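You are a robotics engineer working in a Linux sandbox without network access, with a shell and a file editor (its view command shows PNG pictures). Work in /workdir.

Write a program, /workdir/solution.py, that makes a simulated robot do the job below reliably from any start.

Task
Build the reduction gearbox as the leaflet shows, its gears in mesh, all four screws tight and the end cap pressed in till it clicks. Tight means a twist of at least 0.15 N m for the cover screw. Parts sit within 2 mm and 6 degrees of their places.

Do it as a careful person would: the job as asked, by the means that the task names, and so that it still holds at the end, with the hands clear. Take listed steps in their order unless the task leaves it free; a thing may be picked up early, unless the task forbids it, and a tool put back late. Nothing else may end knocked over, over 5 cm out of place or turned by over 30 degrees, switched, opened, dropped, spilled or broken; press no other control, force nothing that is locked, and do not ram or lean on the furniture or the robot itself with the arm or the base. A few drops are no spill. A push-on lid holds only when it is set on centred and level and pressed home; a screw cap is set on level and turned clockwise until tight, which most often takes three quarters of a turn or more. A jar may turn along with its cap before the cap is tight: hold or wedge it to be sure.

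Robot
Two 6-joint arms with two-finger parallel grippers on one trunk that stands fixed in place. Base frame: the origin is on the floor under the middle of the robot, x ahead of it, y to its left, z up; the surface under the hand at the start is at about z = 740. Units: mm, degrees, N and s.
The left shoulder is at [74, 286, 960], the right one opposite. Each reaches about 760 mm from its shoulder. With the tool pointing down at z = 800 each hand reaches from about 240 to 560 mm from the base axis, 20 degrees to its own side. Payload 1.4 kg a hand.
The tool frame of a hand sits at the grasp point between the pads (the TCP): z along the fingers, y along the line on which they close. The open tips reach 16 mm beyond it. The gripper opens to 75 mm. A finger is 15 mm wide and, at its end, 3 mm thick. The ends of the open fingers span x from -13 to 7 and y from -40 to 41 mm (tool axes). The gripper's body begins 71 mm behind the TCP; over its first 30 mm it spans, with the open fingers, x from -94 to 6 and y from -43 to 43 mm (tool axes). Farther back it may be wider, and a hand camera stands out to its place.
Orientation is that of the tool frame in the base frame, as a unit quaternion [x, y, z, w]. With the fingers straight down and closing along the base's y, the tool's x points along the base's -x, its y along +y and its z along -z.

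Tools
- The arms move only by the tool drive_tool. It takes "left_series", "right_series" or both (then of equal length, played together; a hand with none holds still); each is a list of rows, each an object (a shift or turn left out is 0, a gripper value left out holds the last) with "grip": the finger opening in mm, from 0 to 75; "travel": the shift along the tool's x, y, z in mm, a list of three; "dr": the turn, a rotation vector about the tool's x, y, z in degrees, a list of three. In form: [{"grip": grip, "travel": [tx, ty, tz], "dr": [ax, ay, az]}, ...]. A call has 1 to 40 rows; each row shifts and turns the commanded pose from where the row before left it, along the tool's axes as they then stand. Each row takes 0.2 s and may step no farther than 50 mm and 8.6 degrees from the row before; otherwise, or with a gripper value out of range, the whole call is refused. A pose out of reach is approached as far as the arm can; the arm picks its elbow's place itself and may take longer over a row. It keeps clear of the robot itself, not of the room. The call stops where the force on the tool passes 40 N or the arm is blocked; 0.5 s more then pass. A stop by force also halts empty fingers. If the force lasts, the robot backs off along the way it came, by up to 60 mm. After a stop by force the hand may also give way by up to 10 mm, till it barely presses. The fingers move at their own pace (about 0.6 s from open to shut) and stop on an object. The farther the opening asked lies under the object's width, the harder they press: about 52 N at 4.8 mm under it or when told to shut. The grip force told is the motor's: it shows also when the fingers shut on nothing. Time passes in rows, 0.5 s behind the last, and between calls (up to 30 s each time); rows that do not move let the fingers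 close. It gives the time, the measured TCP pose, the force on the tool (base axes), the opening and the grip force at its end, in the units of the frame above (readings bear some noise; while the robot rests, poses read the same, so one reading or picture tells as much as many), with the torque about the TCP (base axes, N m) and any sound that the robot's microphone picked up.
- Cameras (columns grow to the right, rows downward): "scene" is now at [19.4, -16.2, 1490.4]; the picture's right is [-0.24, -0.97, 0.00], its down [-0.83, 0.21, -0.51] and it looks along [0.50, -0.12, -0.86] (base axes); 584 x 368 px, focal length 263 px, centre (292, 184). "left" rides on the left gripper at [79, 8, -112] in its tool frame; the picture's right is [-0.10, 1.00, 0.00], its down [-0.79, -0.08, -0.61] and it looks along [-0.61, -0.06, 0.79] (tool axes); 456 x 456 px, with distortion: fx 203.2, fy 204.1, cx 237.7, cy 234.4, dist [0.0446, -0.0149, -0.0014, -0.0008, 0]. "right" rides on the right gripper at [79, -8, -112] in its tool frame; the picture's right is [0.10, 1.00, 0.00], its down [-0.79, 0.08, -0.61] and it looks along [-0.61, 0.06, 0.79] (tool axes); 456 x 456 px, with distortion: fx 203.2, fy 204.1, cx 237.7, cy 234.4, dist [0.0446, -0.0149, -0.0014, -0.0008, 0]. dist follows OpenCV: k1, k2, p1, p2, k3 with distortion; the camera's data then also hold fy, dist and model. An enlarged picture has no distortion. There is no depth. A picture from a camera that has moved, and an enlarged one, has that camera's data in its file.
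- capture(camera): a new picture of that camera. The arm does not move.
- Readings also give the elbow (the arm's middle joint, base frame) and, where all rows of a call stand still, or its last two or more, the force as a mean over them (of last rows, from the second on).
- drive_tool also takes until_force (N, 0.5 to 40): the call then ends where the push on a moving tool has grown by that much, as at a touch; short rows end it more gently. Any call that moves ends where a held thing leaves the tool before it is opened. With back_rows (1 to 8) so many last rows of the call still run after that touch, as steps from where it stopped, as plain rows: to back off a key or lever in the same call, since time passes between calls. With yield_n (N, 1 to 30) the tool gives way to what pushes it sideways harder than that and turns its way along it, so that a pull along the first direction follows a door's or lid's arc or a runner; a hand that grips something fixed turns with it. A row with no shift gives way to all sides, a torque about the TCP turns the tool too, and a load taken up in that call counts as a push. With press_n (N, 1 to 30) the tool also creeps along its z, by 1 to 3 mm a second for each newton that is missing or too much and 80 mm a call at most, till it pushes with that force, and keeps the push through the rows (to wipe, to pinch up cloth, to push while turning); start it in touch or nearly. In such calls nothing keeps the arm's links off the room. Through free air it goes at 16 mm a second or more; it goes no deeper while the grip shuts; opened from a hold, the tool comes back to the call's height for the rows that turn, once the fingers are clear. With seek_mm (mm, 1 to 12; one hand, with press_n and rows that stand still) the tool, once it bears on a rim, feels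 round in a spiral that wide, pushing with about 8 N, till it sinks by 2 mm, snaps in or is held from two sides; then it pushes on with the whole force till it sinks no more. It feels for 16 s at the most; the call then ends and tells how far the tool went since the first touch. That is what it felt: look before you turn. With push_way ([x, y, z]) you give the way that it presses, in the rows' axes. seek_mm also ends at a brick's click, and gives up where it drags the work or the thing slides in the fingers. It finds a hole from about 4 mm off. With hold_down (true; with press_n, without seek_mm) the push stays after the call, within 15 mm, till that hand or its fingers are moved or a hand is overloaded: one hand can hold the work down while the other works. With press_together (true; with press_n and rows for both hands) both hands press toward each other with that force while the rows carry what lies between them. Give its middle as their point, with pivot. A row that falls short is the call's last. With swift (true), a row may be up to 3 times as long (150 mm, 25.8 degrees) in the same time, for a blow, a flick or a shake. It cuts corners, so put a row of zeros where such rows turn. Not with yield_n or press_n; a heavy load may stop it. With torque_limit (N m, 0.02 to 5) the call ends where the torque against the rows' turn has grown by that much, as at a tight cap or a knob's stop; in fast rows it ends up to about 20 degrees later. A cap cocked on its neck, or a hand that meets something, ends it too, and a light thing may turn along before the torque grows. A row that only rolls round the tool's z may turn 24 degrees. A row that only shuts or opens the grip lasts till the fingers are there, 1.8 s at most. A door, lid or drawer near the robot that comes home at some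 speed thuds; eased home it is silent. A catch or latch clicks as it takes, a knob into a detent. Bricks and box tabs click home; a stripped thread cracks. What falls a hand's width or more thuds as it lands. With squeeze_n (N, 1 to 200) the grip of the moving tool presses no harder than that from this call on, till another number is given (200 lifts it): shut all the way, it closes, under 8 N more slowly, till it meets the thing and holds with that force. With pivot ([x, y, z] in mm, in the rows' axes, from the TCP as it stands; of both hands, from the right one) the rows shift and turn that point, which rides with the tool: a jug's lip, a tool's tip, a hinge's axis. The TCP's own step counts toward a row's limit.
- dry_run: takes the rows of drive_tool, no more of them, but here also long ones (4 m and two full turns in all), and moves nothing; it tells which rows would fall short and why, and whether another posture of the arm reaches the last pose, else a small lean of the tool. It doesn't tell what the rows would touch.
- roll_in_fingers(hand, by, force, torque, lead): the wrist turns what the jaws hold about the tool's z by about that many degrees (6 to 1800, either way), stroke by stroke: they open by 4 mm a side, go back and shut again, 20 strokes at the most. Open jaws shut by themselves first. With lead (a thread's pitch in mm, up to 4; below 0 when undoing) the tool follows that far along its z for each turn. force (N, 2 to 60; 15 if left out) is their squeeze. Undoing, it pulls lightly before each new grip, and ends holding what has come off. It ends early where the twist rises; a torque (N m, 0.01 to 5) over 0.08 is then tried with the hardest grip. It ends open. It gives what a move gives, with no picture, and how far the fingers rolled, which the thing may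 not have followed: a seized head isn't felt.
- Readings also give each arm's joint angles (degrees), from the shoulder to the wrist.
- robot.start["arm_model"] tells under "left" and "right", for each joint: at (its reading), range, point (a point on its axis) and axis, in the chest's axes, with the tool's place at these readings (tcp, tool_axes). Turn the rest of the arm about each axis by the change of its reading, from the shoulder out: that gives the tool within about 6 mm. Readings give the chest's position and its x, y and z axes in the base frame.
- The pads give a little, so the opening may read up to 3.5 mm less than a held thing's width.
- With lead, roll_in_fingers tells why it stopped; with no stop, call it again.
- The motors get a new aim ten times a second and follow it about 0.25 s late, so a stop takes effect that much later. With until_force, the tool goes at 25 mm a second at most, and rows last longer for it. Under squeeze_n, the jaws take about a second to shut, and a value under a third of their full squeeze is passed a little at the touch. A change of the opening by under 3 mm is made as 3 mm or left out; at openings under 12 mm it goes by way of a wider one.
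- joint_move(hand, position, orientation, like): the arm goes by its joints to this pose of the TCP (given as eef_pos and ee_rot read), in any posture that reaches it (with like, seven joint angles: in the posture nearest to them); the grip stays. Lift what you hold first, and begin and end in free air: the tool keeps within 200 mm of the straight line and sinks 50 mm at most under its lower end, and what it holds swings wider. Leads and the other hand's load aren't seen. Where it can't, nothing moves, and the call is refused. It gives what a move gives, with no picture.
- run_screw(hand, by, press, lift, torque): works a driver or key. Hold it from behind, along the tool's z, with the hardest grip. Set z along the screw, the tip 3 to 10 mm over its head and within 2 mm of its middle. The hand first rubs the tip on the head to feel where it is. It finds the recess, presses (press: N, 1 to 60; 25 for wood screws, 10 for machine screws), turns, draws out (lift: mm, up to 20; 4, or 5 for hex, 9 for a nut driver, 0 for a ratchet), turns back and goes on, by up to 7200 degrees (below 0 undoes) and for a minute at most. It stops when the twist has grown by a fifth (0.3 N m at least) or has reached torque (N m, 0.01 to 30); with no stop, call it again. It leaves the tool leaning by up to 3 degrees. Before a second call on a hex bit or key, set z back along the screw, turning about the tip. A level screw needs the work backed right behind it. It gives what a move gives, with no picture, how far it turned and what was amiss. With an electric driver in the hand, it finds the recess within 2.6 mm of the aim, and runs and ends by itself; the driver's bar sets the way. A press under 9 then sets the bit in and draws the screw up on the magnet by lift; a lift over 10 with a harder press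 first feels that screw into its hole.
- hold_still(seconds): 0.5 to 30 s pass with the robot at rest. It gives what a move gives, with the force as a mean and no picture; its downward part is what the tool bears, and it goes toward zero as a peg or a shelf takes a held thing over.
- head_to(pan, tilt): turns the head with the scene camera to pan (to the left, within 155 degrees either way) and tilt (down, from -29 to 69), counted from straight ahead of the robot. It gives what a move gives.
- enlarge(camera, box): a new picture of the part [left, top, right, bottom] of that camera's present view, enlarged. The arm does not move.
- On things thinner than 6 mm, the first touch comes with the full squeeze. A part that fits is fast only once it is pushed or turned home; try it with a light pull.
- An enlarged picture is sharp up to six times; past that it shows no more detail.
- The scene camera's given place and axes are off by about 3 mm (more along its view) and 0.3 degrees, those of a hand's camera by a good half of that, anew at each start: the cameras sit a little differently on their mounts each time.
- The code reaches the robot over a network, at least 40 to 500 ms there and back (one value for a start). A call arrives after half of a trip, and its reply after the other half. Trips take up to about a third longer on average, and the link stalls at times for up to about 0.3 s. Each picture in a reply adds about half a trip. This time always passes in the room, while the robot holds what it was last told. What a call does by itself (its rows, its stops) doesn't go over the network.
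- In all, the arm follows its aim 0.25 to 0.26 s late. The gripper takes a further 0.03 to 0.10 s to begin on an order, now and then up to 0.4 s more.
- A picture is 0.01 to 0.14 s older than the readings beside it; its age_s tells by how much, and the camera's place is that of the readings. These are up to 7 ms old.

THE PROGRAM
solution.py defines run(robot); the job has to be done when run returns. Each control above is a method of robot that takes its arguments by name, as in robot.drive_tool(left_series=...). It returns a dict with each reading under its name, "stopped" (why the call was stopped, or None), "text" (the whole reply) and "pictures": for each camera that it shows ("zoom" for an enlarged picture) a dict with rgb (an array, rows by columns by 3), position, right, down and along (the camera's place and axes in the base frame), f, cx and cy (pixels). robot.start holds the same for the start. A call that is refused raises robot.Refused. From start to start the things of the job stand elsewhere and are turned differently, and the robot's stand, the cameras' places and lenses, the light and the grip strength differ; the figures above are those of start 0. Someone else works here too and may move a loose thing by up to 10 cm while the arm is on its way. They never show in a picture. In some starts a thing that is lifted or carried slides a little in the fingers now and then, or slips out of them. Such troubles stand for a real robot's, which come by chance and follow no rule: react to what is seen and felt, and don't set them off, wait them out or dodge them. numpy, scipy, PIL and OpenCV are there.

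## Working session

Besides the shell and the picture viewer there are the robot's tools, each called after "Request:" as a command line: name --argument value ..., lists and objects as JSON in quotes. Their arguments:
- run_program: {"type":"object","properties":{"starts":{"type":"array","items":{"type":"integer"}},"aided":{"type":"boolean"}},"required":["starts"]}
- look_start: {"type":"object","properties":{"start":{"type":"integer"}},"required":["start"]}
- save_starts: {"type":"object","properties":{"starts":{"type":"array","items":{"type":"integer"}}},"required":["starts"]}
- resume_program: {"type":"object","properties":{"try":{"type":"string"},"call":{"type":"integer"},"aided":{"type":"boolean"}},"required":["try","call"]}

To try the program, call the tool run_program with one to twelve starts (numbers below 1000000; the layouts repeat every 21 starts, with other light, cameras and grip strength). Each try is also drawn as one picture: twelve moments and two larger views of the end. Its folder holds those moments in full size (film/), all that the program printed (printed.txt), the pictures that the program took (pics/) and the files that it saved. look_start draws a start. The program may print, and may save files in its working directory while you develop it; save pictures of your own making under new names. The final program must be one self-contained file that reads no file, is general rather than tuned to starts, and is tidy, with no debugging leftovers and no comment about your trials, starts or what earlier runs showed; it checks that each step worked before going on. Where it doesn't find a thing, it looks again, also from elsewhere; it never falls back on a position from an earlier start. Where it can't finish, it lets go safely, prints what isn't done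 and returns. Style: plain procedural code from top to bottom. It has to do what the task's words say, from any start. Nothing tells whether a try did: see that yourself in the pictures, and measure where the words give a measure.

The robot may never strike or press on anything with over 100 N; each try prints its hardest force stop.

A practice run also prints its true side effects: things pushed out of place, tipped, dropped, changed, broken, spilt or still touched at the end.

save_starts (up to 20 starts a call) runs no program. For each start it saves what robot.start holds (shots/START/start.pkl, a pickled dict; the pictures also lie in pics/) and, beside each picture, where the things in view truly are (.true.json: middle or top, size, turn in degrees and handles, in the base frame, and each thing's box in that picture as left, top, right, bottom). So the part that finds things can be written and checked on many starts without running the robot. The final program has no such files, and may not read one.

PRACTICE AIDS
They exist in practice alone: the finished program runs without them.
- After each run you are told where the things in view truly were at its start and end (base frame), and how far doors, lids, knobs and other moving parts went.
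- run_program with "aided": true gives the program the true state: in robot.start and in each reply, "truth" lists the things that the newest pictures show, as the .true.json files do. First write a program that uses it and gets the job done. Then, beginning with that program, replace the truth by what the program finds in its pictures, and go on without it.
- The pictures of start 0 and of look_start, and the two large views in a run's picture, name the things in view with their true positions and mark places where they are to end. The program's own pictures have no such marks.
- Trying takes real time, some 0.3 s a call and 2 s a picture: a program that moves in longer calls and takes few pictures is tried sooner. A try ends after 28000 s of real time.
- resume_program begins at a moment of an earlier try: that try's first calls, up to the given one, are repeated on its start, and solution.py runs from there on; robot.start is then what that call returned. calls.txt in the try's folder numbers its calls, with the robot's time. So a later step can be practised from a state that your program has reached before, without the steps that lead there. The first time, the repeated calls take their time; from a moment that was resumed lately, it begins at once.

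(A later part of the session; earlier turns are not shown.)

```bash
cd /workdir && cat src/6_grasps.py
```

```text
# ---------------------------------------------------------------- choosing grasps

def hold(width, low, tilt, cost=0.0, at=np.eye(4), depth=2.0):
    """A way to hold a thing: in the frame at, the fingers lean by tilt and reach down to the height low."""
    axes, pad = pointing(0, tilt), np.array([3 * np.clip(tilt / 20, -1, 1), 0, 16 - depth])
    below = min(apply(axes, [[6, 0, 16], [-6, 0, 16]] - pad)[:, 2])
    return {"pose": at @ frame(Z * (low - below)) @ axes @ frame(-pad), "width": width, "cost": cost}


def lying_holds(width, height, leaning, low, depth):
    """Ways to hold a thing that leans, round a point of its axis."""
    return [hold(width, low, tilt, 0, frame(Z * height) @ turn(Y, -leaning) @ turn(Z, way), depth)
            for tilt in (-33, -27, -15, 0, 15, 28, 36, 43) for way in (0, 180)]


def askew_holds():
    """Ways to take a lying screw at any angle to its axis, round its middle or its head."""
    ways = []
    for skew in np.arange(0.0, 360, 18):
        across, along = abs(np.cos(np.radians(skew))), abs(np.sin(np.radians(skew)))
        for height, width in [(12, min(13 * across + 24 * along, 25))] + [(20, 15)] * int(along < 0.7):
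            at = frame(Z * height) @ turn(Y, -78) @ turn(Z, skew)
            ways += [hold(width, -0.5 - 0.21 * height, tilt, across * along, at, 3) for tilt in (-15, 0, 15, 28, 36, 43, 48)]
    return ways


def wall_holds(width, low, depth, places):
    """Ways to pinch a wall of the housing or the cover; a place is (x, y, the wall's heading, cost)."""
    return [hold(width, low, tilt, cost, turn(Z, half) @ frame([x, y, 0]) @ turn(Z, angle + way), depth)
            for x, y, angle, cost in places for half in (0, 180) for way in (0, 180) for tilt in TILTS[:-1]]


TILTS = (0, 10, 20, 28, 35, 42, -12)
HOLDS = {
    "cover": [hold(42, 9, tilt, depth=4) for tilt in TILTS],
    "bearing": [hold(28, 2.5, tilt) for tilt in TILTS + (46, 49)],
    "cap": [hold(34, 4.5, tilt) for tilt in TILTS + (49,)],
    "cluster": [hold(17.1, 38.5, tilt, depth=3) for tilt in TILTS + (50, 58)],
    "output": [hold(11.6, 56, tilt, depth=9) for tilt in TILTS + (50, 57, 64, 70)] + lying_holds(11.6, 58, 90, -9, 6),
    "screw": [hold(13, 16.5, tilt) for tilt in TILTS] + lying_holds(13, 20, 78, -4.7, 3),
}
HOLDS["pinion"] = HOLDS["output"]
SLIDING_HOLDS = {
    "housing": wall_holds(11, 22, 12, [(0, 42.5, 0, 0), (35, 42.5, 0, 1), (-35, 42.5, 0, 1)])
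    + wall_holds(14, 22, 12, [(87, 0, 90, 1.5)]),
    "cover": wall_holds(42, 9, 4, [(0, 0, 0, 0), (35, 0, 0, 0.3)])
    + wall_holds(8.5, 9, 4, [(45 + 17.5 * np.sin(angle), 17.5 * np.cos(angle), -np.degrees(angle), 1)
                             for angle in np.radians(np.arange(0, 181, 20))]),
}
PRESSING_HOLDS = {"bearing": [hold(19, 8, tilt) for tilt in TILTS], "cap": [hold(0, 12, tilt) for tilt in TILTS]}
REGRASP = 2.0   # what it costs to set a thing down and take it up again


def effort(hand, poses, width, gap, maps):
    """What it costs to have the hand at tool poses with each finger a gap away from the thing."""
    tilt = 180 - lean(poses)
    cost = np.where((tilt < 72) & (abs(poses[..., 2, 1]) < 0.38) & (hand in state["ready"]), (tilt / 45) ** 2, np.inf)
    for failed in state["shunned"]:
        cost += (norm((poses - failed)[..., :2, 3], axis=-1) < 30) * (norm((poses - failed)[..., :3, :3], axis=(-2, -1)) < 0.5)
    near = poses[np.isfinite(cost)]
    reach = np.minimum(room(hand, near), room(hand, raised(near, 50)) + 4)
    cost[np.isfinite(cost)] += np.where(reach > 6, np.clip(1 - reach / 40, 0, 1) + (inverse(hand, near)[0][:, 5] / 130) ** 2, np.inf)
    near = poses[np.isfinite(cost)]
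    fingers = np.vstack([both_fingers(width + 2 * gap), both_fingers(width + 4)])
    hitting = clearance(maps[12], near, body_points(hand)) < 4
    cost[np.isfinite(cost)] += np.where(hitting, np.inf, crowding(maps, near, fingers))
    return cost


def grasp_costs(kind, poses, gap, maps, ways=HOLDS):
    """For each pose of a thing, and each hand's ways to hold it: the least cost, and the grasp for that."""
    spins = turn(Z, np.arange(0, 360, 180 if SHAPES[kind]["hollows"] else 15))
    costs, grasps = [], []
    for hand in SIDE:
        for way in ways[kind]:
            choice = spins @ way["pose"]
            cost = effort(hand, np.array(poses)[:, None] @ choice, way["width"], gap, maps)
            costs.append(cost.min(1) + way["cost"] / 2)
            grasps.append(choice[cost.argmin(1)])
    return np.transpose(costs), np.swapaxes(grasps, 0, 1)


def ground(maps):
    """For each spot of the map: its place, the free space round it (below zero within things) and how far it is from an arm."""
    free = (state["mat"] & (maps[1] <= BENCH)).astype("u1")
    places = MAP_CORNER - np.indices(MAP_SIZE).transpose(1, 2, 0)
    space = cv2.distanceTransform(free, cv2.DIST_L2, 5) - cv2.distanceTransform(1 - free, cv2.DIST_L2, 5)
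    return places, space, np.min([norm(places - arm_base(hand)[:2], axis=2) for hand in state["ready"]], 0)


def stage_poses(thing, maps):
    """Poses on free spots of the mat in which a thing can be set down: upright, or as it has lain."""
    kind, leaning = thing["kind"], lean(thing["pose"])
    places, space, far = ground(maps)
    merit = np.where((space > 32) & (far > 270) & (far < 560), np.minimum(space, 75) - abs(far - 380) / 5, -np.inf)
    if kind == "cover":
        turns = [(0, azimuth) for azimuth in np.arange(0.0, 180, 15)]
    else:
        turns = [(leaning, azimuth) for azimuth in np.arange(0.0, 360, 30) if leaning > 45]
        turns += [(0, 0)] * (kind != "screw" or not turns)
    poses = []
    while np.isfinite(merit.max()) and len(poses) < 12 * len(turns):
        spot = places[np.unravel_index(merit.argmax(), MAP_SIZE)]
        merit[norm(places - spot, axis=2) < 70] = -np.inf
        for pose in (resting(kind, spot, *angles) for angles in turns):
            points = apply(pose, SHAPES[kind]["points"])
            if look_up(state["mat"], points).all() and look_up(maps[12], points).max() <= BENCH:
                poses.append(pose)
    return poses


def plan_carry(thing, targets, maps):
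    """The first carry on the cheapest way to bring a thing to one of some targets, with up to two stops on the bench."""
    kind = thing["kind"]
    (wide,), (wide_grasps,) = grasp_costs(kind, [thing["pose"]], 6, maps)
    (tight,), (tight_grasps,) = grasp_costs(kind, [thing["pose"]], 3, maps)
    taking = np.minimum(wide, tight + 1.5)
    goals, onward = targets, [0.0] * len(targets)
    putting, releases = grasp_costs(kind, goals, 2.5, maps)
    putting[(np.array(goals)[:, None] @ releases)[..., 2, 0] < -0.7] = np.inf   # the camera would be too low to see the seat
    stages = stage_poses(thing, maps) if (taking + putting).min() > taking.min() + putting.min() + REGRASP else []
    if stages:
        costs, grasps = grasp_costs(kind, stages, 6, maps)
        last = REGRASP + (costs + putting.min(0)).min(1)
        onward += list(np.minimum(last, REGRASP + ((costs[:, None] + costs).min(2) + last).min(1)))
        goals, putting, releases = goals + stages, np.vstack([putting, costs]), np.vstack([releases, grasps])
    total = taking + putting + np.array(onward)[:, None]
    goal, k = np.unravel_index(total.argmin(), total.shape)
    grasp, gap = (wide_grasps[k], 6) if wide[k] <= taking[k] else (tight_grasps[k], 3)
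    return {"cost": total.min(), "thing": thing, "hand": list(SIDE)[k // len(HOLDS[kind])], "grasp": grasp, "gap": gap,
            "width": HOLDS[kind][k % len(HOLDS[kind])]["width"], "final": goal < len(targets),
            "target": goals[goal] @ releases[goal, k] @ inv(grasp)}


def plan_snatch(thing, maps):
    """A carry to open ground for a lying screw that the fingers can take only askew, so that it may turn in them."""
    pose = thing["pose"] = resting("screw", middle_of("screw", thing["pose"]), 78, heading(thing["pose"][:3, 2]))
    stages, plans = np.reshape(stage_poses(thing, maps), (-1, 4, 4)), [{"cost": np.inf}]
    for hand in SIDE:
        for way in askew_holds():
            taking = effort(hand, pose @ way["pose"][None], way["width"], 4, maps)[0] + way["cost"] + 2 * REGRASP
            if np.isfinite(taking) and len(stages):
                total = taking + effort(hand, stages @ way["pose"], way["width"], 6, maps) + np.arange(len(stages)) / 50
                plans.append({"cost": total.min(), "thing": thing, "hand": hand, "grasp": way["pose"], "gap": 4, "askew": True,
                              "width": way["width"], "final": False, "target": stages[total.argmin()]})
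    return min(plans, key=lambda plan: plan["cost"])


def rake_spot(kind, pose):
    """The top of a flat thing where a fingertip gets hold of it: a screw's head, else the middle."""
    return np.r_[apply(pose, 20 * Z * (kind == "screw"))[:2], top_of(kind, pose)]


def plan_rake(thing, maps):
    """A stroke of the closed fingertips that draws a flat thing to open ground or toward an arm.
    The hand reaches farthest when it is rolled on its side."""
    kind, plans = thing["kind"], [{"cost": np.inf}]
    _, space, far = ground(maps)
    strokes = np.vstack([length * turn(Z, np.arange(0, 360, 15))[:, :3, 0] for length in range(20, 61, 5)])
    lanes = middle_of(kind, thing["pose"]) + strokes[:, None] * np.linspace(0, 1, 12)[:, None]
    widths = look_up(space, lanes)
    merit = np.minimum(widths, 30) - 1.5 * np.maximum(look_up(far, lanes), 600)
    gain = (merit[:, -1] - merit[:, 0]) * (widths.min(1) >= min(widths[0, 0] - 1, 19)) - norm(strokes, axis=1) / 20
    stroke, spot = strokes[gain.argmax()], rake_spot(kind, thing["pose"])
    for hand in state["ready"] if gain.max() > 5 else ():
        tilts, rolls, asides = np.reshape(np.meshgrid((-20, 15, 30, 42, 50, 55), (0, 70, -70, 100, -100), range(-60, 61, 20)), (3, -1))
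        axes = pointing(heading(spot - arm_base(hand)) + asides, tilts) @ turn(Z, rolls)
        corners = apply(axes, [(x, y, 16) for x in (-6, 6) for y in (-1, 1)])
        touches = frame(-corners[np.arange(len(axes)), corners[..., 2].argmin(1)] - 2 * stroke / norm(stroke)) @ axes
        poses = frame(spot + np.array([25 * Z, 2 * Z, 2 * Z + stroke / 2, 2 * Z + stroke]))[:, None] @ touches
        cost = 8 + (tilts / 45) ** 2 + abs(rolls) / 100 + abs(asides) / 200 + crowding(maps, poses, both_fingers(0)).max(0) / 4
        cost[(room(hand, poses).min(0) < 3) | (clearance(maps[6], poses, body_points(hand)).min(0) < 3)] = np.inf
        plans.append({"cost": cost.min(), "thing": thing, "hand": hand, "touch": touches[cost.argmin()], "stroke": stroke})
    return min(plans, key=lambda plan: plan["cost"])


def plan_slide(thing, unfitness, parts):
    """The cheapest straight slide of the housing or the cover to a place that is fit for the work. Movable
    parts are in its way if it would meet them, or if the housing would end between them and the arms."""
    kind, slab = thing["kind"], SHAPES[thing["kind"]]["blocks"][0][:5]
    maps, rim = obstacles(thing, *parts), outline(*slab, 1, 8)[0]
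    steps = np.mgrid[-280:41:20, -240:241:20, -75:76:15].reshape(3, -1).T[:, None] * np.linspace(0, 1, 11)[:, None]
    paths = frame(steps * [1, 1, 0]) @ thing["pose"] @ turn(Z, steps[..., 2])
    cost = 2 * norm(steps[:, -1] / [100, 100, 60], axis=1) + crowding(maps, paths[:, 1:], rim).max(1)
    for margin, price in ((8, np.inf), (20, 1), (35, 1)):
        cost[~look_up(cv2.erode(state["mat"].astype("u1"), round_kernel(margin)), apply(paths[:, -1], rim)).all(1)] += price
    cost[np.isfinite(cost)] += unfitness(paths[np.isfinite(cost), -1], maps)
    in_way = np.zeros((len(paths), len(parts)), bool)
    for k, part in enumerate(parts):
        spot, size = middle_of(part["kind"], part["pose"]), max(block[2] for block in SHAPES[part["kind"]]["blocks"])
        in_way[:, k] = (block_distance(apply(inv(paths), [spot]), slab + (-99, 99)) < size + 14).any((1, 2))
        back = min(((arm_base(hand) - spot) * [1, 1, 0] for hand in SIDE), key=norm)
        if kind == "housing" and norm(back) > 500:
            lane = spot + np.outer([40, 80, 120], back / norm(back))
            in_way[:, k] |= (block_distance(apply(inv(paths[:, -1]), lane), slab + (-99, 99)) < 15).any(1)
    cost += REGRASP * in_way.sum(1)
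    cheapest, plans = np.argsort(cost)[:150], [{"cost": np.inf}]
    for hand in SIDE:
        ways = SLIDING_HOLDS[kind]
        starting = np.array([effort(hand, thing["pose"] @ way["pose"][None], way["width"], 6, maps)[0] + way["cost"] for way in ways])
        for way in (ways[k] for k in np.argsort(starting)[:25] if np.isfinite(starting[k])):
            total = cost[cheapest] + way["cost"] + 2 * effort(hand, paths[cheapest, ::2] @ way["pose"], way["width"], 6, maps).max(1)
            k = cheapest[total.argmin()]
            plans.append({"cost": total.min(), "thing": thing, "hand": hand, "grasp": way["pose"], "gap": 6,
                          "width": way["width"], "path": paths[k], "in way": [parts[n] for n in np.flatnonzero(in_way[k])]})
    return min(plans, key=lambda plan: plan["cost"])


# ---------------------------------------------------------------- looking with the hand camera

def holding(hand):
    """The kind of the thing in a hand, and its pose."""
    thing, grasp = state["held"][hand]
    return thing["kind"], tool(hand) @ inv(grasp)


def look(camera, model, poses, span, spread, before=(), least=0.45, **scene):
    """Where a camera finds a thing that is expected at one of some poses behind others, or None."""
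    view = dict(camera_view(camera, surround(model, poses[0], np.max(span) + 6)), **scene)
    for other in before:
        hide_thing(view, *other)
    pose, quality = recognise(view, model, poses, span, spread)
    return pose if quality > least else None


def look_in_hand(hand):
    """Measures how the thing sits in the fingers; it may have slid or swung between the pads.
    A screw that is seen along its axis shows only where its head is."""
    require(opening(hand) > 6, "the part has slipped out of the fingers")
    thing, grasp = state["held"][hand]
    model, pad, eye = SHAPES[thing["kind"]], frame(12 * Z), (grasp @ state["mount"][hand])[:3, 3]
    spread = (2, 2, 2, 3, 3, 1.5 if model["hollows"] else 0.01)
    near = [(x, 0, 0, 0, 0, 0) for x in (0, -3, 3)]
    far = [(x, 0, z, 0, swing, 0) for x in (0, -4, 4) for z in (0, -4, 4, 8) for swing in (0, -5, 5, -10, 10, -17, 17)]
    if thing["kind"] == "screw" and norm(eye[:2]) < 0.4 * eye[2]:
        spread, far = (2, 2, 0.1, 0.1, 0.1, 0.01), [(x, 0, 0, 0, 0, 0) for x in (-1.5, 1.5, 5)]
    for slips in (near, far):
        guesses = [tool(hand) @ pad @ twist(slip) @ inv(grasp @ pad) for slip in slips]
        seen = look(hand, model, guesses, (1, 2.5), spread, least=0.5)
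        if seen is not None:
            state["held"][hand] = thing, inv(seen) @ tool(hand)
            return
    raise Trouble("the part doesn't sit in the fingers as it should")


def look_at_gearbox(hand, span, *before):
    """The housing's pose as a hand camera sees it now, past some things and what the hand holds."""
    before += (holding(hand),) if state["held"][hand] else ()
    ahead = (tool(hand) @ state["mount"][hand])[:3, 2] * [1, 1, 0]
    guesses = [frame(share * span * ahead) @ state["housing"]["pose"] for share in (0, -0.4, 0.4)]
    seen = look(hand, gearbox_shape(), guesses, span, (6, 6, 5, 0.7, 0.7, 2), before, least=0.5)
    require(seen is not None, "the gearbox isn't seen where it was")
    state["housing"]["pose"] = standing(*apply(seen, Z * FLANGE)[:2], heading(seen[:3, 0]))
    return seen


# ---------------------------------------------------------------- moving things on the bench

def top_of(kind, pose):
    return max(apply(pose, block_points(block, 3))[:, 2].max() for block in SHAPES[kind]["blocks"])


def forget(thing):
    state["things"] = [other for other in state["things"] if other is not thing]


def locate(hand, thing, pose, span, doubt):
    """Where the hand camera finds a resting thing within span mm of a pose. One that leans may also point
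    up to doubt degrees another way, and where that is any way, a shaft may also lean otherwise."""
    kind, middle = thing["kind"], middle_of(thing["kind"], pose)
    turns = sorted(range(-doubt, doubt + 1, 8), key=abs) if lean(pose) > 12 else [0]
    guesses = [frame(middle) @ turn(Z, angle) @ frame(-middle) @ pose for angle in turns]
    if kind in SHAFTS and len(turns) > 20:
        guesses += resting_poses(kind, middle)
    least = 0.38 if kind in SHAFTS and lean(pose) > 12 else 0.45
    seen = look(hand, SHAPES[kind], guesses, span, rest_spread(kind, pose, height=4), least=least, heights=obstacles(thing)[0])
    if seen is None and kind != "housing":
        state["ruled out"].append((kind, thing["pose"]))
        forget(thing)
    require(seen is not None, f"the {kind} isn't where it was")
    return seen


def note(thing, seen):
    """Enters a thing in the map as a hand camera has seen it; small shifts are put down to the arm."""
    shift = middle_of(thing["kind"], thing["pose"]) - middle_of(thing["kind"], seen)
    thing["pose"] = frame(shift if norm(shift[:2]) < 7 else shift * Z) @ seen


def pick(plan):
    """Finds a thing with the hand camera and grasps it. Tells whether it did: a thing that is found
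    to point another way than planned for is only noted."""
    hand, thing, grasp = plan["hand"], plan["thing"], plan["grasp"]
    kind, pose = thing["kind"], thing["pose"]
    above = top_of(kind, pose) - apply(pose @ grasp, both_fingers(0))[:, 2].min()
    travel(hand, raised(pose @ grasp, above + 35), grip=plan["width"] + 2 * plan["gap"])
    for span, doubt in ((24, 176), (6, 8), (4, 0), (4, 0)):
        pose = locate(hand, thing, pose, span, doubt)
        if lean(inv(thing["pose"]) @ pose) > 12:
            note(thing, pose)
            return False
        goal = raised(pose @ grasp, above + 6)
        if span < 24 and norm((goal - tool(hand))[:2, 3]) < 1.2:
            break
        move(hand, [goal])
    move(hand, [pose @ grasp], step=10)
    set_grip(hand, 0)
    centring = frame(Y * (inv(tool(hand)) @ pose @ grasp)[1, 3])
    state["held"][hand] = thing, inv(pose) @ tool(hand) @ centring
    if opening(hand) < 5 or abs(opening(hand) - plan["width"] + 1) > 3 and "askew" not in plan:
        let_go(hand, plan["gap"], above + 20)
        raise Trouble(f"the fingers have missed the {kind}")
    return True


def let_go(hand, gap, rise):
    """Opens the fingers by a gap on each side and lifts the hand away."""
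    state["held"][hand][0]["pose"], state["held"][hand] = holding(hand)[1], None
    set_grip(hand, opening(hand) + 1.2 + 2 * gap)
    move(hand, [raised(tool(hand), rise)], step=15)


def set_down(hand, target, square=True):
    """Sets the held thing down on the bench; if it was grasped square, after a look at how it sits."""
    travel(hand, raised(target @ state["held"][hand][1], 14))
    if square:
        with suppress(Trouble):
            look_in_hand(hand)
    thing, grasp = state["held"][hand]
    move(hand, [raised(target @ grasp, 5)], step=8)
    move(hand, [raised(target @ grasp, -1.5)], step=3)
    let_go(hand, 5, top_of(thing["kind"], target) - BENCH + 10)
    thing["pose"] = target


def put_away(hand):
    """Sets the held thing down on the nearest free spot that suits the way it is held."""
    thing, grasp = state["held"][hand]
    maps = obstacles(thing)
    spins = turn(Z, np.arange(0, 360, 360 if SHAPES[thing["kind"]]["hollows"] else 15))
    poses = (np.array(stage_poses(thing, maps)).reshape(-1, 1, 4, 4) @ spins).reshape(-1, 4, 4)
    cost = effort(hand, poses @ grasp, opening(hand), 6, maps) + norm((poses - tool(hand))[:, :2, 3], axis=1) / 200
    set_down(hand, poses[cost.argmin()] if np.isfinite(cost).any() else thing["pose"])


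def rake(plan):
    """Sets the closed fingertips on a flat thing with a light push and draws it along."""
    hand, thing, stroke = plan["hand"], plan["thing"], frame(plan["stroke"])
    kind, pose = thing["kind"], thing["pose"]
    travel(hand, raised(frame(rake_spot(kind, pose)) @ plan["touch"], 25), grip=0)
    for span, doubt, height in ((24, 176, 10), (6, 8, 6), (4, 8, 3)):
        pose = locate(hand, thing, pose, span, doubt)
        touch = frame(rake_spot(kind, pose)) @ plan["touch"]
        move(hand, [raised(touch, height)], step=10)
    commands = [straining(hand, raised(aim, -2), np.r_[-2 * Z, 0, 0, 0]) for aim in (touch, stroke @ touch)]
    move(hand, [*commands, raised(stroke @ touch, 30)], step=4, start=raised(touch, height))
    note(thing, locate(hand, thing, frame(plan["stroke"] / 2) @ pose, 40, 176))


def plan_fetch(things, targets):
    """The best first move to bring one of some things to one of the targets."""
    plans = []
    for thing in things:
        plans.append(plan_carry(thing, targets, obstacles(thing)))
        if plans[-1]["cost"] < 3:
            break
    for thing in things if min(plan["cost"] for plan in plans) > 7 else ():
        if thing["kind"] == "screw" and lean(thing["pose"]) > 45:
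            plans.append(plan_snatch(thing, obstacles(thing)))
        if top_of(thing["kind"], thing["pose"]) < BENCH + 17:
            plans.append(plan_rake(thing, obstacles(thing)))
    return min(plans, key=lambda plan: plan["cost"])


def fetch(things, targets):
    """Takes up one of some things so that the hand can bring it to one of the targets. Where no one
    grasp will do, it moves the thing to a better spot first and takes it up anew. Gives the last plan."""
    for _ in range(8):
        plan = plan_fetch(things, targets)
        require(np.isfinite(plan["cost"]), f"the {things[0]['kind']} can't be grasped where it lies")
        if "stroke" in plan:
            rake(plan)
        elif pick(plan):
            if plan["final"]:
                return plan
            set_down(plan["hand"], plan["target"], "askew" not in plan)
        things = [plan["thing"]]
    raise Trouble(f"the {things[0]['kind']} can't be brought to its place")


def slide(plan):
    """Pinches the housing or the cover and drags it along a path, with a level force that grows as needed."""
    hand, thing = plan["hand"], plan["thing"]
    pick(plan)
    command = aim = tool(hand)
    goal = plan["path"][-1] @ inv(thing["pose"]) @ command
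    load, level = np.zeros(6), [0, 1, 5]
    for _ in range(40):
        here = tool(hand)
        left, lag = (np.r_[(pose - here)[:2, 3], untwist(pose @ inv(here))[5]] for pose in (goal, aim))
        if norm(left / [6, 6, 3]) < 1 or norm(load[:2]) > 32 or abs(load[5]) > 2.6:
            break
        give = jacobian(hand, here)[:, level]
        load[level] += np.linalg.solve(give.T / np.degrees(STIFFNESS) @ give, lag * [0.001, 0.001, np.radians(1)])
        left *= max(0, 1 - 1 / norm(left / [18, 18, 7]))
        aim = frame([-left[0], -left[1], 0]) @ frame(goal[:3, 3], (turn(Z, -left[2]) @ goal)[:3, :3])
        command, start = straining(hand, aim, load), command
        if drive(hand, [command], step=12, rest=1, start=start)["stopped"]:
            command = tool(hand)
            break
    drive(hand, [tool(hand)], step=12, rest=2, start=command)
    let_go(hand, 6, 45)
    thing["pose"] = standing(*thing["pose"][:2, 3], heading(thing["pose"][:3, 0]))


def relocate(thing, unfitness):
    """Slides the housing or the cover to a better place if that pays, after clearing its way. Tells whether it did."""
    movable = [other for other in state["things"] if not SHAPES[other["kind"]]["hollows"]]
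    for _ in range(12):
        present = unfitness(thing["pose"][None], obstacles(thing))[0]
        plan = plan_slide(thing, unfitness, movable) if present > 4 else {"cost": np.inf}
        if plan["cost"] + 1 >= present:
            break
        if not plan["in way"]:
            slide(plan)
            return True
        part = max(plan["in way"], key=lambda part: top_of(part["kind"], part["pose"]))
        maps = obstacles(part)
        for heights in maps.values():
            paint(heights, apply(plan["path"], outline(0, 0, 115, 70, 30, 0, 20)[0]).reshape(-1, 3), BENCH + 60)
        targets = stage_poses(part, maps)
        if targets and np.isfinite(plan_fetch([part], targets)["cost"]):
            carry = fetch([part], targets)
            set_down(carry["hand"], carry["target"])
        else:
            movable = [other for other in movable if other is not part]
    return False
```

```bash
cd /workdir && cat src/1_base.py src/2_shapes.py
```

```text
"""Builds the reduction gearbox of the leaflet.

The head camera maps the bench. The hand cameras fit outline models of the parts, first to
calibrate the arms and then to guide every grasp and every insertion. Lengths are in mm, angles
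in degrees, and a pose is a 4 x 4 matrix in the base frame.
"""
from contextlib import suppress

import cv2
import numpy as np
from numpy.linalg import inv, norm
from scipy.optimize import least_squares
from scipy.spatial.transform import Rotation

X, Y, Z = np.eye(3)
BENCH = 740.0
SIDE = {"left": 1, "right": -1}
LIMITS = np.array([[-148, 173], [-88, 118], [2, 175], [-88, 88], [2, 178], [-118, 118]], float)
STIFFNESS = np.radians([250, 250, 250, 11, 11, 9.5])   # of the joints, in N m a degree

cv2.setNumThreads(1)
state = {}   # the robot, its last readings and all that has been measured in this run


class Trouble(Exception):
    """A check has failed."""


def require(condition, trouble):
    if not condition:
        raise Trouble(trouble)


# ---------------------------------------------------------------- poses

def frame(place=(0, 0, 0), axes=np.eye(3)):
    place, axes = np.asarray(place, float), np.asarray(axes, float)
    pose = np.zeros(np.broadcast_shapes(place.shape[:-1], axes.shape[:-2]) + (4, 4))
    pose[..., :3, :3], pose[..., :3, 3], pose[..., 3, 3] = axes, place, 1
    return pose


def turn(axis, degrees):
    """The pose (or poses) that turns about a unit axis."""
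    vectors = np.radians(degrees)[..., None] * axis
    axes = Rotation.from_rotvec(vectors.reshape(-1, 3)).as_matrix()
    return frame(axes=axes.reshape(vectors.shape[:-1] + (3, 3)))


def twist(six):
    return frame(six[:3], Rotation.from_rotvec(six[3:], degrees=True).as_matrix())


def untwist(pose):
    return np.r_[pose[:3, 3], Rotation.from_matrix(pose[:3, :3]).as_rotvec(degrees=True)]


def apply(pose, points):
    """Points of a frame in the frame above; for several poses, one set of points for each."""
    shift = pose[..., None, :3, 3] if pose.ndim > 2 else pose[:3, 3]
    return np.asarray(points, float) @ np.swapaxes(pose[..., :3, :3], -1, -2) + shift


def raised(pose, height):
    return frame(np.asarray(height, float)[..., None] * Z) @ pose


def heading(vector):
    return np.degrees(np.arctan2(vector[..., 1], vector[..., 0]))


def lean(pose):
    return np.degrees(np.arccos(np.clip(pose[..., 2, 2], -1, 1)))


def standing(x, y, yaw=0.0):
    return frame([x, y, BENCH]) @ turn(Z, yaw)


def pointing(azimuth, tilt):
    """Tool axes with a level closing line; the fingers lean from straight down toward the azimuth."""
    return turn(Z, azimuth) @ turn(Y, 180 - np.asarray(tilt, float))


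# ---------------------------------------------------------------- kinematics

def arm_base(hand):
    return np.array([60, 300 * SIDE[hand], 960.0])


def forward(hand, joints):
    s, q = SIDE[hand], np.moveaxis(np.asarray(joints, float), -1, 0)
    return (frame(arm_base(hand)) @ turn(Z, -s * q[0]) @ frame([20, 0, 0]) @ turn(Y, q[1])
            @ frame([0, 0, 264]) @ turn(Y, q[2]) @ frame([-60, 0, 245]) @ turn(Y, q[3])
            @ frame([0, 0, 73.9]) @ turn(X, s * (90 - q[4])) @ turn(Z, -s * q[5]) @ frame([44.2, 0, 166.3]))


def inverse(hand, pose):
    """Joint angles for tool poses, and the room left to the nearest limit of reach or angle."""
    s, axes = SIDE[hand], pose[..., :3, :3]
    wrist = pose[..., :3, 3] - axes @ [44.2, 0, 166.3] - arm_base(hand)
    swing = heading(wrist)
    local = turn(Z, -swing)[..., :3, :3] @ axes
    side = np.arcsin(np.clip(-local[..., 1, 2], -1, 1))
    pitch = np.arctan2(local[..., 0, 2], local[..., 2, 2]) % (2 * np.pi)
    roll = np.arctan2(local[..., 1, 0], local[..., 1, 1])
    out = np.hypot(wrist[..., 0], wrist[..., 1]) - 20 - 73.9 * np.sin(pitch)
    up = wrist[..., 2] - 73.9 * np.cos(pitch)
    span, forearm = np.hypot(out, up), np.hypot(60, 245)
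    bend = np.arccos(np.clip((span ** 2 - 264 ** 2 - forearm ** 2) / (2 * 264 * forearm), -1, 1))
    shoulder = np.arctan2(out, up) - np.arctan2(forearm * np.sin(bend), 264 + forearm * np.cos(bend))
    elbow = bend + np.arctan2(60, 245)
    joints = np.degrees(np.stack([-s * np.radians(swing), shoulder, elbow, pitch - shoulder - elbow,
                                  np.pi / 2 - s * side, -s * roll], -1))
    angle_room = np.minimum(joints - LIMITS[:, 0], LIMITS[:, 1] - joints).min(-1)
    return joints, np.minimum(2 * angle_room, 264 + forearm - span)


def room(hand, pose):
    """How far tool poses are from the arm's limits, given the offsets of its joint readings."""
    joints, left = inverse(hand, pose)
    joints = joints - state["offsets"][hand]
    return np.minimum(left, 2 * np.minimum(joints - LIMITS[:, 0], LIMITS[:, 1] - joints).min(-1))


def jacobian(hand, pose):
    """For each joint, the tool's shift in metres and its turn in radians for a radian of it."""
    joints = inverse(hand, pose)[0]
    here = forward(hand, joints)
    moves = np.array([untwist(inv(here) @ moved) for moved in forward(hand, joints + 0.01 * np.eye(6))])
    return np.c_[moves[:, :3] @ here[:3, :3].T * np.degrees(0.1), moves[:, 3:] @ here[:3, :3].T * 100]


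def straining(hand, pose, load):
    """What to command so that the soft arm stands at a pose and exerts a force and a torque there."""
    return shifted_joints(hand, pose, jacobian(hand, pose) @ load / STIFFNESS)


# ---------------------------------------------------------------- readings and plain moves

def call(control, **arguments):
    try:
        reply = getattr(state["robot"], control)(**arguments)
    except state["robot"].Refused as refusal:
        raise Trouble(f"the robot has refused a call ({refusal})")
    state["read"].update(reply)
    state["heard"] += str(reply.get("heard", ""))
    return reply


def read_pose(hand):
    read = state["read"]
    return frame(read[hand + "_eef_pos"], Rotation.from_quat(read[hand + "_ee_rot"]).as_matrix())


def opening(hand):
    return state["read"][hand + "_opening"]


def shifted_joints(hand, pose, offsets):
    joints = inverse(hand, pose)[0]
    return forward(hand, joints + offsets) @ inv(forward(hand, joints)) @ pose


def tool(hand):
    """Where the tool truly is."""
    return shifted_joints(hand, read_pose(hand), state["offsets"][hand])


def drive(hand, poses, grip=None, step=40.0, rest=0, start=None, **options):
    """Sets the fingers, takes the tool through the poses on straight lines, and rests for some rows. The
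    rows count from where the tool is, which makes up for its lag, or else from a commanded start."""
    rows = [] if grip is None else [{"grip": float(np.clip(grip, 0, 75))}]
    here = read_pose(hand) if start is None else shifted_joints(hand, start, -state["offsets"][hand])
    for pose in poses:
        goal = shifted_joints(hand, pose, -state["offsets"][hand])
        shift, spin = goal[:3, 3] - here[:3, 3], untwist(inv(here) @ goal)[3:]
        count = int(max(norm(shift) / step, norm(spin) / (25 if options.get("swift") else 8))) + 1
        for _ in range(count):
            row = np.r_[shift @ here[:3, :3], spin] / count
            rows.append({"travel": row[:3].tolist(), "dr": row[3:].tolist()})
            here = here @ twist(row)
    rows += [{} for _ in range(rest)]
    for first in range(0, len(rows), 40):
        reply = call("drive_tool", **{hand + "_series": rows[first:first + 40]}, **options)
        if reply["stopped"]:
            break
    return reply


def move(hand, poses, **options):
    """A drive that is meant to meet nothing hard and to lose nothing."""
    stopped = drive(hand, poses, rest=1, **options)["stopped"]
    require(not stopped, stopped)


def set_grip(hand, width, **options):
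    return drive(hand, [], grip=width, **options)


# ---------------------------------------------------------------- shapes of the parts
# A block is (x, y, half length, half width, corner radius, bottom, top). A rim is the outline of a
# block at one height, with +1 where its inside is the brighter side, -1 the darker, 0 either.
# The two rims of a CHAMFER are easily mixed up, so in sharp views they count only where they hide what is behind.

CHAMFER = 2
COUNTS = {"bearing": 6, "output": 1, "cluster": 1, "pinion": 1, "cover": 1, "screw": 4, "cap": 1}
SHAFTS = ("output", "cluster", "pinion")
FLANGE, POCKET_FLOOR = 49.0, 6.6
POCKETS = (-45, 0, 45)
SCREW_HOLES = [(x, y) for x in (-80, 80) for y in (-35, 35)]
DOWELS = [(30, 42.5), (-30, -42.5)]


def disc(radius, bottom, top, x=0, y=0):
    return x, y, radius, radius, radius, bottom, top


def ring(radius, height, polarity=0, x=0, y=0):
    return x, y, radius, radius, radius, height, polarity


def outline(x, y, half_x, half_y, radius, height, step):
    """Points and counter-clockwise tangents round a rectangle with round corners."""
    points, normals = [], []
    for k, signs in enumerate(((1, 1), (-1, 1), (-1, -1), (1, -1))):
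        corner = np.multiply(signs, [half_x - radius, half_y - radius])
        count = max(4, int(1.57 * radius / step))
        angles = (k + (np.arange(count) + 0.5) / count) * np.pi / 2
        normals.append(np.c_[np.cos(angles), np.sin(angles)])
        points.append(corner + radius * normals[-1])
        out = np.array([np.cos((k + 1) * np.pi / 2), np.sin((k + 1) * np.pi / 2)])
        along = np.arange(step / 2, 2 * abs(corner[k % 2]), step)
        normals.append(np.tile(out, (len(along), 1)))
        points.append(corner + radius * out + np.outer(along, [-out[1], out[0]]))
    points, normals = np.vstack(points) + [x, y], np.vstack(normals)
    level = np.zeros(len(points))
    return np.c_[points, level + height], np.c_[-normals[:, 1], normals[:, 0], level]


def shape(blocks, rims, rods=(), hollows=(), step=1.0, dark=False):
    """An outline model. Rods show their two sides; of a dark thing only the silhouette counts."""
    lines = [outline(*rim[:6], step) for rim in rims]
    return {"blocks": blocks, "hollows": hollows, "rods": rods, "dark": dark,
            "points": np.vstack([points for points, _ in lines]),
            "tangents": np.vstack([tangents for _, tangents in lines]),
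            "polarity": np.concatenate([[rim[6]] * len(line[0]) for rim, line in zip(rims, lines)])}


def shaft_shape(length, gears):
    """A shaft with gears, each given as (root radius, bottom, top) from the lowest up."""
    root, _, top = gears[-1]
    blocks = [disc(4.5, 0, length), disc(5.82, 1.4, length - 1.4), disc(8.55, 8, 45.5)]
    blocks += [disc(*gear) for gear in gears] + [disc(r + 4.4, low + 1.5, high - 2) for r, low, high in gears]
    rims = [ring(4.5, length), ring(5.82, length - 1.4), ring(8.55, 45.5), ring(root, top), ring(8.55, 8), ring(4.5, 0)]
    model = shape(blocks, rims, [(5.82, 48.5, length - 2), (8.55, top + 1, 45), (8.55, 8.5, gears[0][1])])
    model["silhouette"] = shape(blocks, [ring(block[2], height) for block in blocks for height in block[5:]],
                                [block[4:] for block in blocks], dark=True)
    return model


SHAPES = {
    "housing": shape(
        [(0, 0, 94, 48, 13, 0, FLANGE)] + [disc(2.95, 0, 56.7, *at) for at in DOWELS],
        [(0, 0, 94, 48, 13.2, FLANGE, 1), (0, 0, 82, 37, 34.4, FLANGE, -1)]
        + [ring(3.3, FLANGE, -1, *at) for at in SCREW_HOLES]
        + [ring(*size, x) for x in POCKETS for size in ((15.2, 13.5, -1), (14.1, POCKET_FLOOR, 1))],
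        hollows=[(0, 0, 82, 37, 34.4, 13.5, 60)] + [disc(14.12, POCKET_FLOOR, 20, x) for x in POCKETS], step=2.0),
    "cover": shape(
        [(0, 0, 93.7, 47.8, 12.7, 0, 6.75), (0, 0, 92.7, 46.8, 12, 0, 7.9), (0, 0, 66, 21, 21, 0, 16.4),
         (0, 0, 64.6, 19.6, 19.6, 0, 18)],
        [(0, 0, *size, CHAMFER) for size in ((93.75, 47.8, 12.7, 0.35), (93.75, 47.8, 12.7, 6.75), (92.7, 46.8, 12, 7.9),
                                             (66, 21, 21, 16.4), (64.6, 19.6, 19.6, 18))]
        + [ring(4.11, 7.9, -1, *at) for at in SCREW_HOLES] + [ring(2.97, 7.9, 0, *at) for at in DOWELS]
        + [ring(*size, CHAMFER, x) for x in POCKETS for size in ((14.12, 16.8), (15.2, 18))],
        hollows=[disc(14.12, 6, 30, x) for x in POCKETS] + [disc(15.2, 16.8, 30, x) for x in POCKETS]
        + [disc(9.2, -5, 30, x) for x in POCKETS] + [disc(4.1, -5, 30, *at) for at in SCREW_HOLES], step=1.5),
    "bearing": shape([disc(14, 1, 6.9), disc(13, 0, 8)], [ring(8.42, 8), ring(11.74, 8)], step=0.7),
    "cap": shape([disc(14, 0, 4), disc(17, 3.9, 10.8), disc(15.8, 4, 12)],
                 [ring(17, 10.8), ring(17, 3.9), ring(15.8, 12)], [(17, 4, 10.8)], dark=True),
    "screw": shape([disc(3.0, 0, 16), disc(3.8, 0.9, 16), disc(6.5, 16, 23.5), disc(6.0, 16, 24)],
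                   [ring(3.0, 0), ring(3.8, 0.9), ring(6.5, 16), ring(6.5, 23.5), ring(6.0, 24)],
                   [(3.8, 1, 16), (6.5, 16, 23.5)], step=0.7, dark=True),
    "output": shaft_shape(80, [(26.5, 8.5, 21.1)]),
    "cluster": shaft_shape(55.5, [(13.05, 8.5, 21.1), (26.5, 24, 36.7)]),
    "pinion": shaft_shape(80, [(13.05, 24, 37)]),
}

# One finger's outline as the hand camera sees it, with y counted from the finger's inner face.
FINGER_EDGE = np.array([[6.28, 14.79, -30.04], [5.89, 7.59, -12.08], [5.66, 2.7, 16.15],
                        [4.99, 0.1, 15.39], [-6.12, -0.11, 14.41], [-28.46, 0.47, -11.46]])
# Its cross sections: z, x of the back, x of the front, thickness.
FINGER_CUTS = np.array([[-58, -94, 7, 25], [-43, -70, 7, 20], [-30, -49, 7, 15], [-12, -30, 6.5, 7.6],
                        [1, -19, 6.5, 5.4], [16, -6, 6, 2.7]])


def block_distance(points, block):
    x, y, half_x, half_y, radius, bottom, top = block
    u, v = abs(points[..., 0] - x) - half_x + radius, abs(points[..., 1] - y) - half_y + radius
    flat = np.hypot(np.maximum(u, 0), np.maximum(v, 0)) + np.minimum(np.maximum(u, v), 0) - radius
    return np.maximum(flat, np.maximum(bottom - points[..., 2], points[..., 2] - top))


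def distance(model, points):
    """Signed distance of points, given in the model's own frame, from its body."""
    if "parts" in model:
        return np.min([distance(part, apply(inv(seat), points)) for part, seat in model["parts"]], 0)
    gap = np.min([block_distance(points, block) for block in model["blocks"]], 0)
    for hollow in model["hollows"]:
        gap = np.maximum(gap, -block_distance(points, hollow))
    return gap


def gearbox_shape():
    """The outline model of the gearbox as far as it is built, in the housing's frame."""
    parts = [("housing", np.eye(4))] + state["built"]
    shown = ("cover" if "cover" in dict(parts) else "housing", "bearing")
    edged = [(SHAPES[kind], seat) for kind, seat in parts if kind in shown]
    return {"parts": [(SHAPES[kind], seat) for kind, seat in parts], "dark": False,
            "points": np.vstack([apply(seat, model["points"]) for model, seat in edged]),
            "tangents": np.vstack([model["tangents"] @ seat[:3, :3].T for model, seat in edged]),
            "polarity": np.concatenate([model["polarity"] for model, _ in edged])}


def block_points(block, step):
    return np.vstack([outline(*block[:5], height, step)[0] for height in block[5:]])


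def finger_points(width, side):
    """Points on the two faces of one finger, in the tool frame."""
    z = np.r_[-58:-10:8, -10:15:4, 16]
    back, front, thick = (np.interp(z, FINGER_CUTS[:, 0], FINGER_CUTS[:, k]) for k in (1, 2, 3))
    return np.vstack([np.c_[back + share * (front - back), side * (width / 2 + y), z]
                      for share in np.linspace(0, 1, 7) for y in (0 * z, thick)])


def both_fingers(width):
    return np.vstack([finger_points(width, 1), finger_points(width, -1)])


def body_blocks(hand):
    """The gripper's body, the wrist and the hand camera, in the tool frame."""
    return [(-44, 0, 51, 44, 5, -100, -58), (-44, 0, 36, 29, 5, -100, -58), (-44, 0, 21, 14, 5, -100, -58),
            disc(32, -170, -100, -44), (85, 8 * SIDE[hand], 15, 15, 2, -132, -102), (35, 0, 45, 8, 2, -126, -112)]


def body_points(hand):
    return np.vstack([block_points(block, 14) for block in body_blocks(hand)])
```

```bash
cd /workdir && grep -n "STEP 9" runs/034_start104/log.txt; awk '/STEP 9/{f=1} f' runs/034_start104/log.txt | head -70 | cut -c1-230
```

```text
218:[282 404s] ==== STEP 9 bearing
[282 404s] ==== STEP 9 bearing
[282 404s]  plan bearing [664.  67. 740.] lean 0 left cost 2.17 final w 28 gap 6 tilts 42 42 0.2s
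[282 404s]  PICK bearing left
[285 420s]    look l bearing q 1.00 [-0.9  1.9 -5.2  0.5  0.3 -0. ]
[287 421s]    look l bearing q 0.98 [-1.2 -2.5 -0.1  0.1  0.2  0. ]
[289 422s]    look l bearing q 0.99 [-0.1 -0.2  0.2  0.   0.1 -0. ]
[291 424s]    look l bearing q 0.97 [ 0.8 -0.1  1.7 -0.1  0.  -0. ]
[294 427s]   picked 26.7 58.9 [ 2.5 -0.   0.8  0.1  0.1 -0.1]
[296 430s]    look l bearing q 0.96 [-0.7  0.2 -1.3  0.2 -0.2  0. ]
[297 430s]    look l gearbox q 0.88 [ 0.6 -0.9  1.7 -0.   0.3  0.1]
[298 430s]    look l gearbox q 0.84 [-0.4 -0.   1.6 -0.1  0.3 -0.1]
[298 430s]   aligned 40 [ 2.06  0.35 38.17] lean 0.7
[299 430s]    look l gearbox q 0.85 [-0.3 -0.2  1.6 -0.1  0.3  0. ]
[301 440s]    look l gearbox q 0.91 [-0.3  0.1  1.2 -0.1  0.3  0.1]
[303 444s]    look l gearbox q 0.91 [-0.3  0.   0.9 -0.   0.3 -0.1]
[303 444s]   aligned 16 [ 0.31  0.07 17.  ] lean 0.1
[304 447s]   sink 9 ok [ 0.54 -0.75 10.03] lean 0.2 [0.5, 0.9, 1.7]
[304 447s]   let go 26.7
[307 450s]    look l gearbox q 0.87 [-1.8  0.7  1.6 -0.2  0.3 -0. ]
[308 450s]    look l bearing q 0.32 None
[309 450s]    look l bearing q 0.97 [   0.7    0.9   -4.1   20.8    5.6 -178.4]
[309 450s]   INSPECT bearing [-0.41 -1.14 61.82] lean 14.0
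[311 456s]    look l gearbox q 0.86 [ 0.4  0.6  1.7  0.1  0.1 -0.2]
[313 459s]    look l gearbox q 0.83 [ 0.6 -0.8  1.8 -0.   0.2  0.2]
[315 462s]    look l gearbox q 0.83 [ 1.  -0.6  1.9  0.   0.1  0.1]
[316 466s]    strain [-0. -0. -2.  0.  0.  0.] at [ 366.  -151.7  833.6] aim-here [  1.2   0.6 -11.7] 0.1 F [-0.5, 0.8, 0.7] open 18.6
[317 468s]    strain [-0. -0. -7.  0.  0.  0.] at [ 366.2 -149.9  825.3] aim-here [ 1.1 -1.2 -3.4] -0.0 F [-3.4, 2.9, 6.5] open 18.6
[321 472s]    look l gearbox q 0.84 [-1.2  0.3  2.2 -0.1  0.2 -0.2]
[322 472s]    look l bearing q 0.41 None
[323 472s]    look l bearing q 0.84 [  1.5   2.4   1.5 -31.6   0.2 177.2]
[323 472s]   INSPECT bearing [-0.99 -1.56 58.52] lean 20.2
[323 472s] TROUBLE the bearing isn't home < ['require', 'install', 'f', 'persist', 'run', 'run']
[330 483s]  SURVEY 10s yaw 67.8 bea[ 369 -156]L20 hou[ 369 -156] bea[454 333] cap[ 504 -171] scr[ 387 -376] scr[ 425 -394]L77 scr[ 341 -464]L78 scr[ 633 -231]L77
[330 483s]  plan bearing [ 370. -157.  799.] lean 20 left cost inf final w 28 gap 6 tilts -20 0 0.2s
[330 483s] TROUBLE the bearing can't be grasped where it lies < ['require', 'fetch', 'install', 'f', 'persist', 'run']
[336 483s]  SURVEY 9s yaw 67.8 bea[ 369 -156]L20 hou[ 369 -156] bea[454 333] cap[ 504 -171] scr[ 387 -376] scr[ 425 -394]L77 scr[ 341 -464]L79 scr[ 633 -231]L77
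[336 483s]  plan bearing [ 370. -157.  799.] lean 20 left cost inf final w 28 gap 6 tilts -20 0 0.2s
[336 483s] TROUBLE the bearing can't be grasped where it lies < ['require', 'fetch', 'install', 'f', 'persist', 'run']
[342 483s]  SURVEY 11s yaw 67.8 bea[ 369 -156]L20 hou[ 369 -156] bea[454 333] cap[ 504 -171] scr[ 387 -376] scr[ 425 -394]L77 scr[ 341 -464]L79 scr[ 633 -231]L77
[342 483s]  plan bearing [ 370. -157.  799.] lean 20 left cost inf final w 28 gap 6 tilts -20 0 0.2s
[342 483s] TROUBLE the bearing can't be grasped where it lies < ['require', 'fetch', 'install', 'f', 'persist', 'run']
[348 483s]  SURVEY 12s yaw 67.8 bea[ 369 -156]L20 hou[ 369 -156] bea[454 333] cap[ 504 -171] scr[ 425 -394]L77 scr[ 341 -464]L78 scr[ 387 -376] scr[ 632 -231]L77
[348 483s]  plan bearing [ 370. -157.  799.] lean 20 left cost inf final w 28 gap 6 tilts -20 0 0.2s
[348 483s] TROUBLE the bearing can't be grasped where it lies < ['require', 'fetch', 'install', 'f', 'persist', 'run']
[354 483s]  SURVEY 11s yaw 67.8 bea[ 369 -156]L20 hou[ 369 -156] bea[454 333] cap[ 504 -171] scr[ 387 -376] scr[ 425 -394]L77 scr[ 341 -464]L79 scr[ 633 -231]L77
[354 483s]  plan bearing [ 370. -157.  799.] lean 20 left cost inf final w 28 gap 6 tilts -20 0 0.2s
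[354 483s] TROUBLE the bearing can't be grasped where it lies < ['require', 'fetch', 'install', 'f', 'persist', 'run']
[360 483s]  SURVEY 11s yaw 67.9 bea[ 369 -156]L20 hou[ 369 -156] bea[454 333] cap[ 504 -171] scr[ 387 -376] scr[ 425 -394]L77 scr[ 341 -464]L78 scr[ 633 -231]L77
[360 483s]  plan bearing [ 370. -157.  799.] lean 20 left cost inf final w 28 gap 6 tilts -20 0 0.2s
[360 483s] TROUBLE the bearing can't be grasped where it lies < ['require', 'fetch', 'install', 'f', 'persist', 'run']
[366 483s]  SURVEY 11s yaw 67.8 bea[ 369 -156]L20 hou[ 369 -156] bea[454 333] cap[ 504 -171] scr[ 387 -376] scr[ 425 -394]L77 scr[ 341 -464]L78 scr[ 632 -231]L77
[366 483s]  plan bearing [ 370. -157.  799.] lean 20 left cost inf final w 28 gap 6 tilts -20 0 0.2s
[366 483s] TROUBLE the bearing can't be grasped where it lies < ['require', 'fetch', 'install', 'f', 'persist', 'run']
[372 483s]  SURVEY 13s yaw 67.9 bea[ 369 -156]L20 hou[ 369 -156] bea[454 333] cap[ 504 -171] scr[ 387 -376] scr[ 425 -394]L77 scr[ 341 -464]L79 scr[ 633 -231]L77
[372 483s]  plan bearing [ 370. -157.  799.] lean 20 left cost inf final w 28 gap 6 tilts -20 0 0.3s
[372 483s] TROUBLE the bearing can't be grasped where it lies < ['require', 'fetch', 'install', 'f', 'persist', 'run']
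[372 483s] END built 8 troubles 10
```

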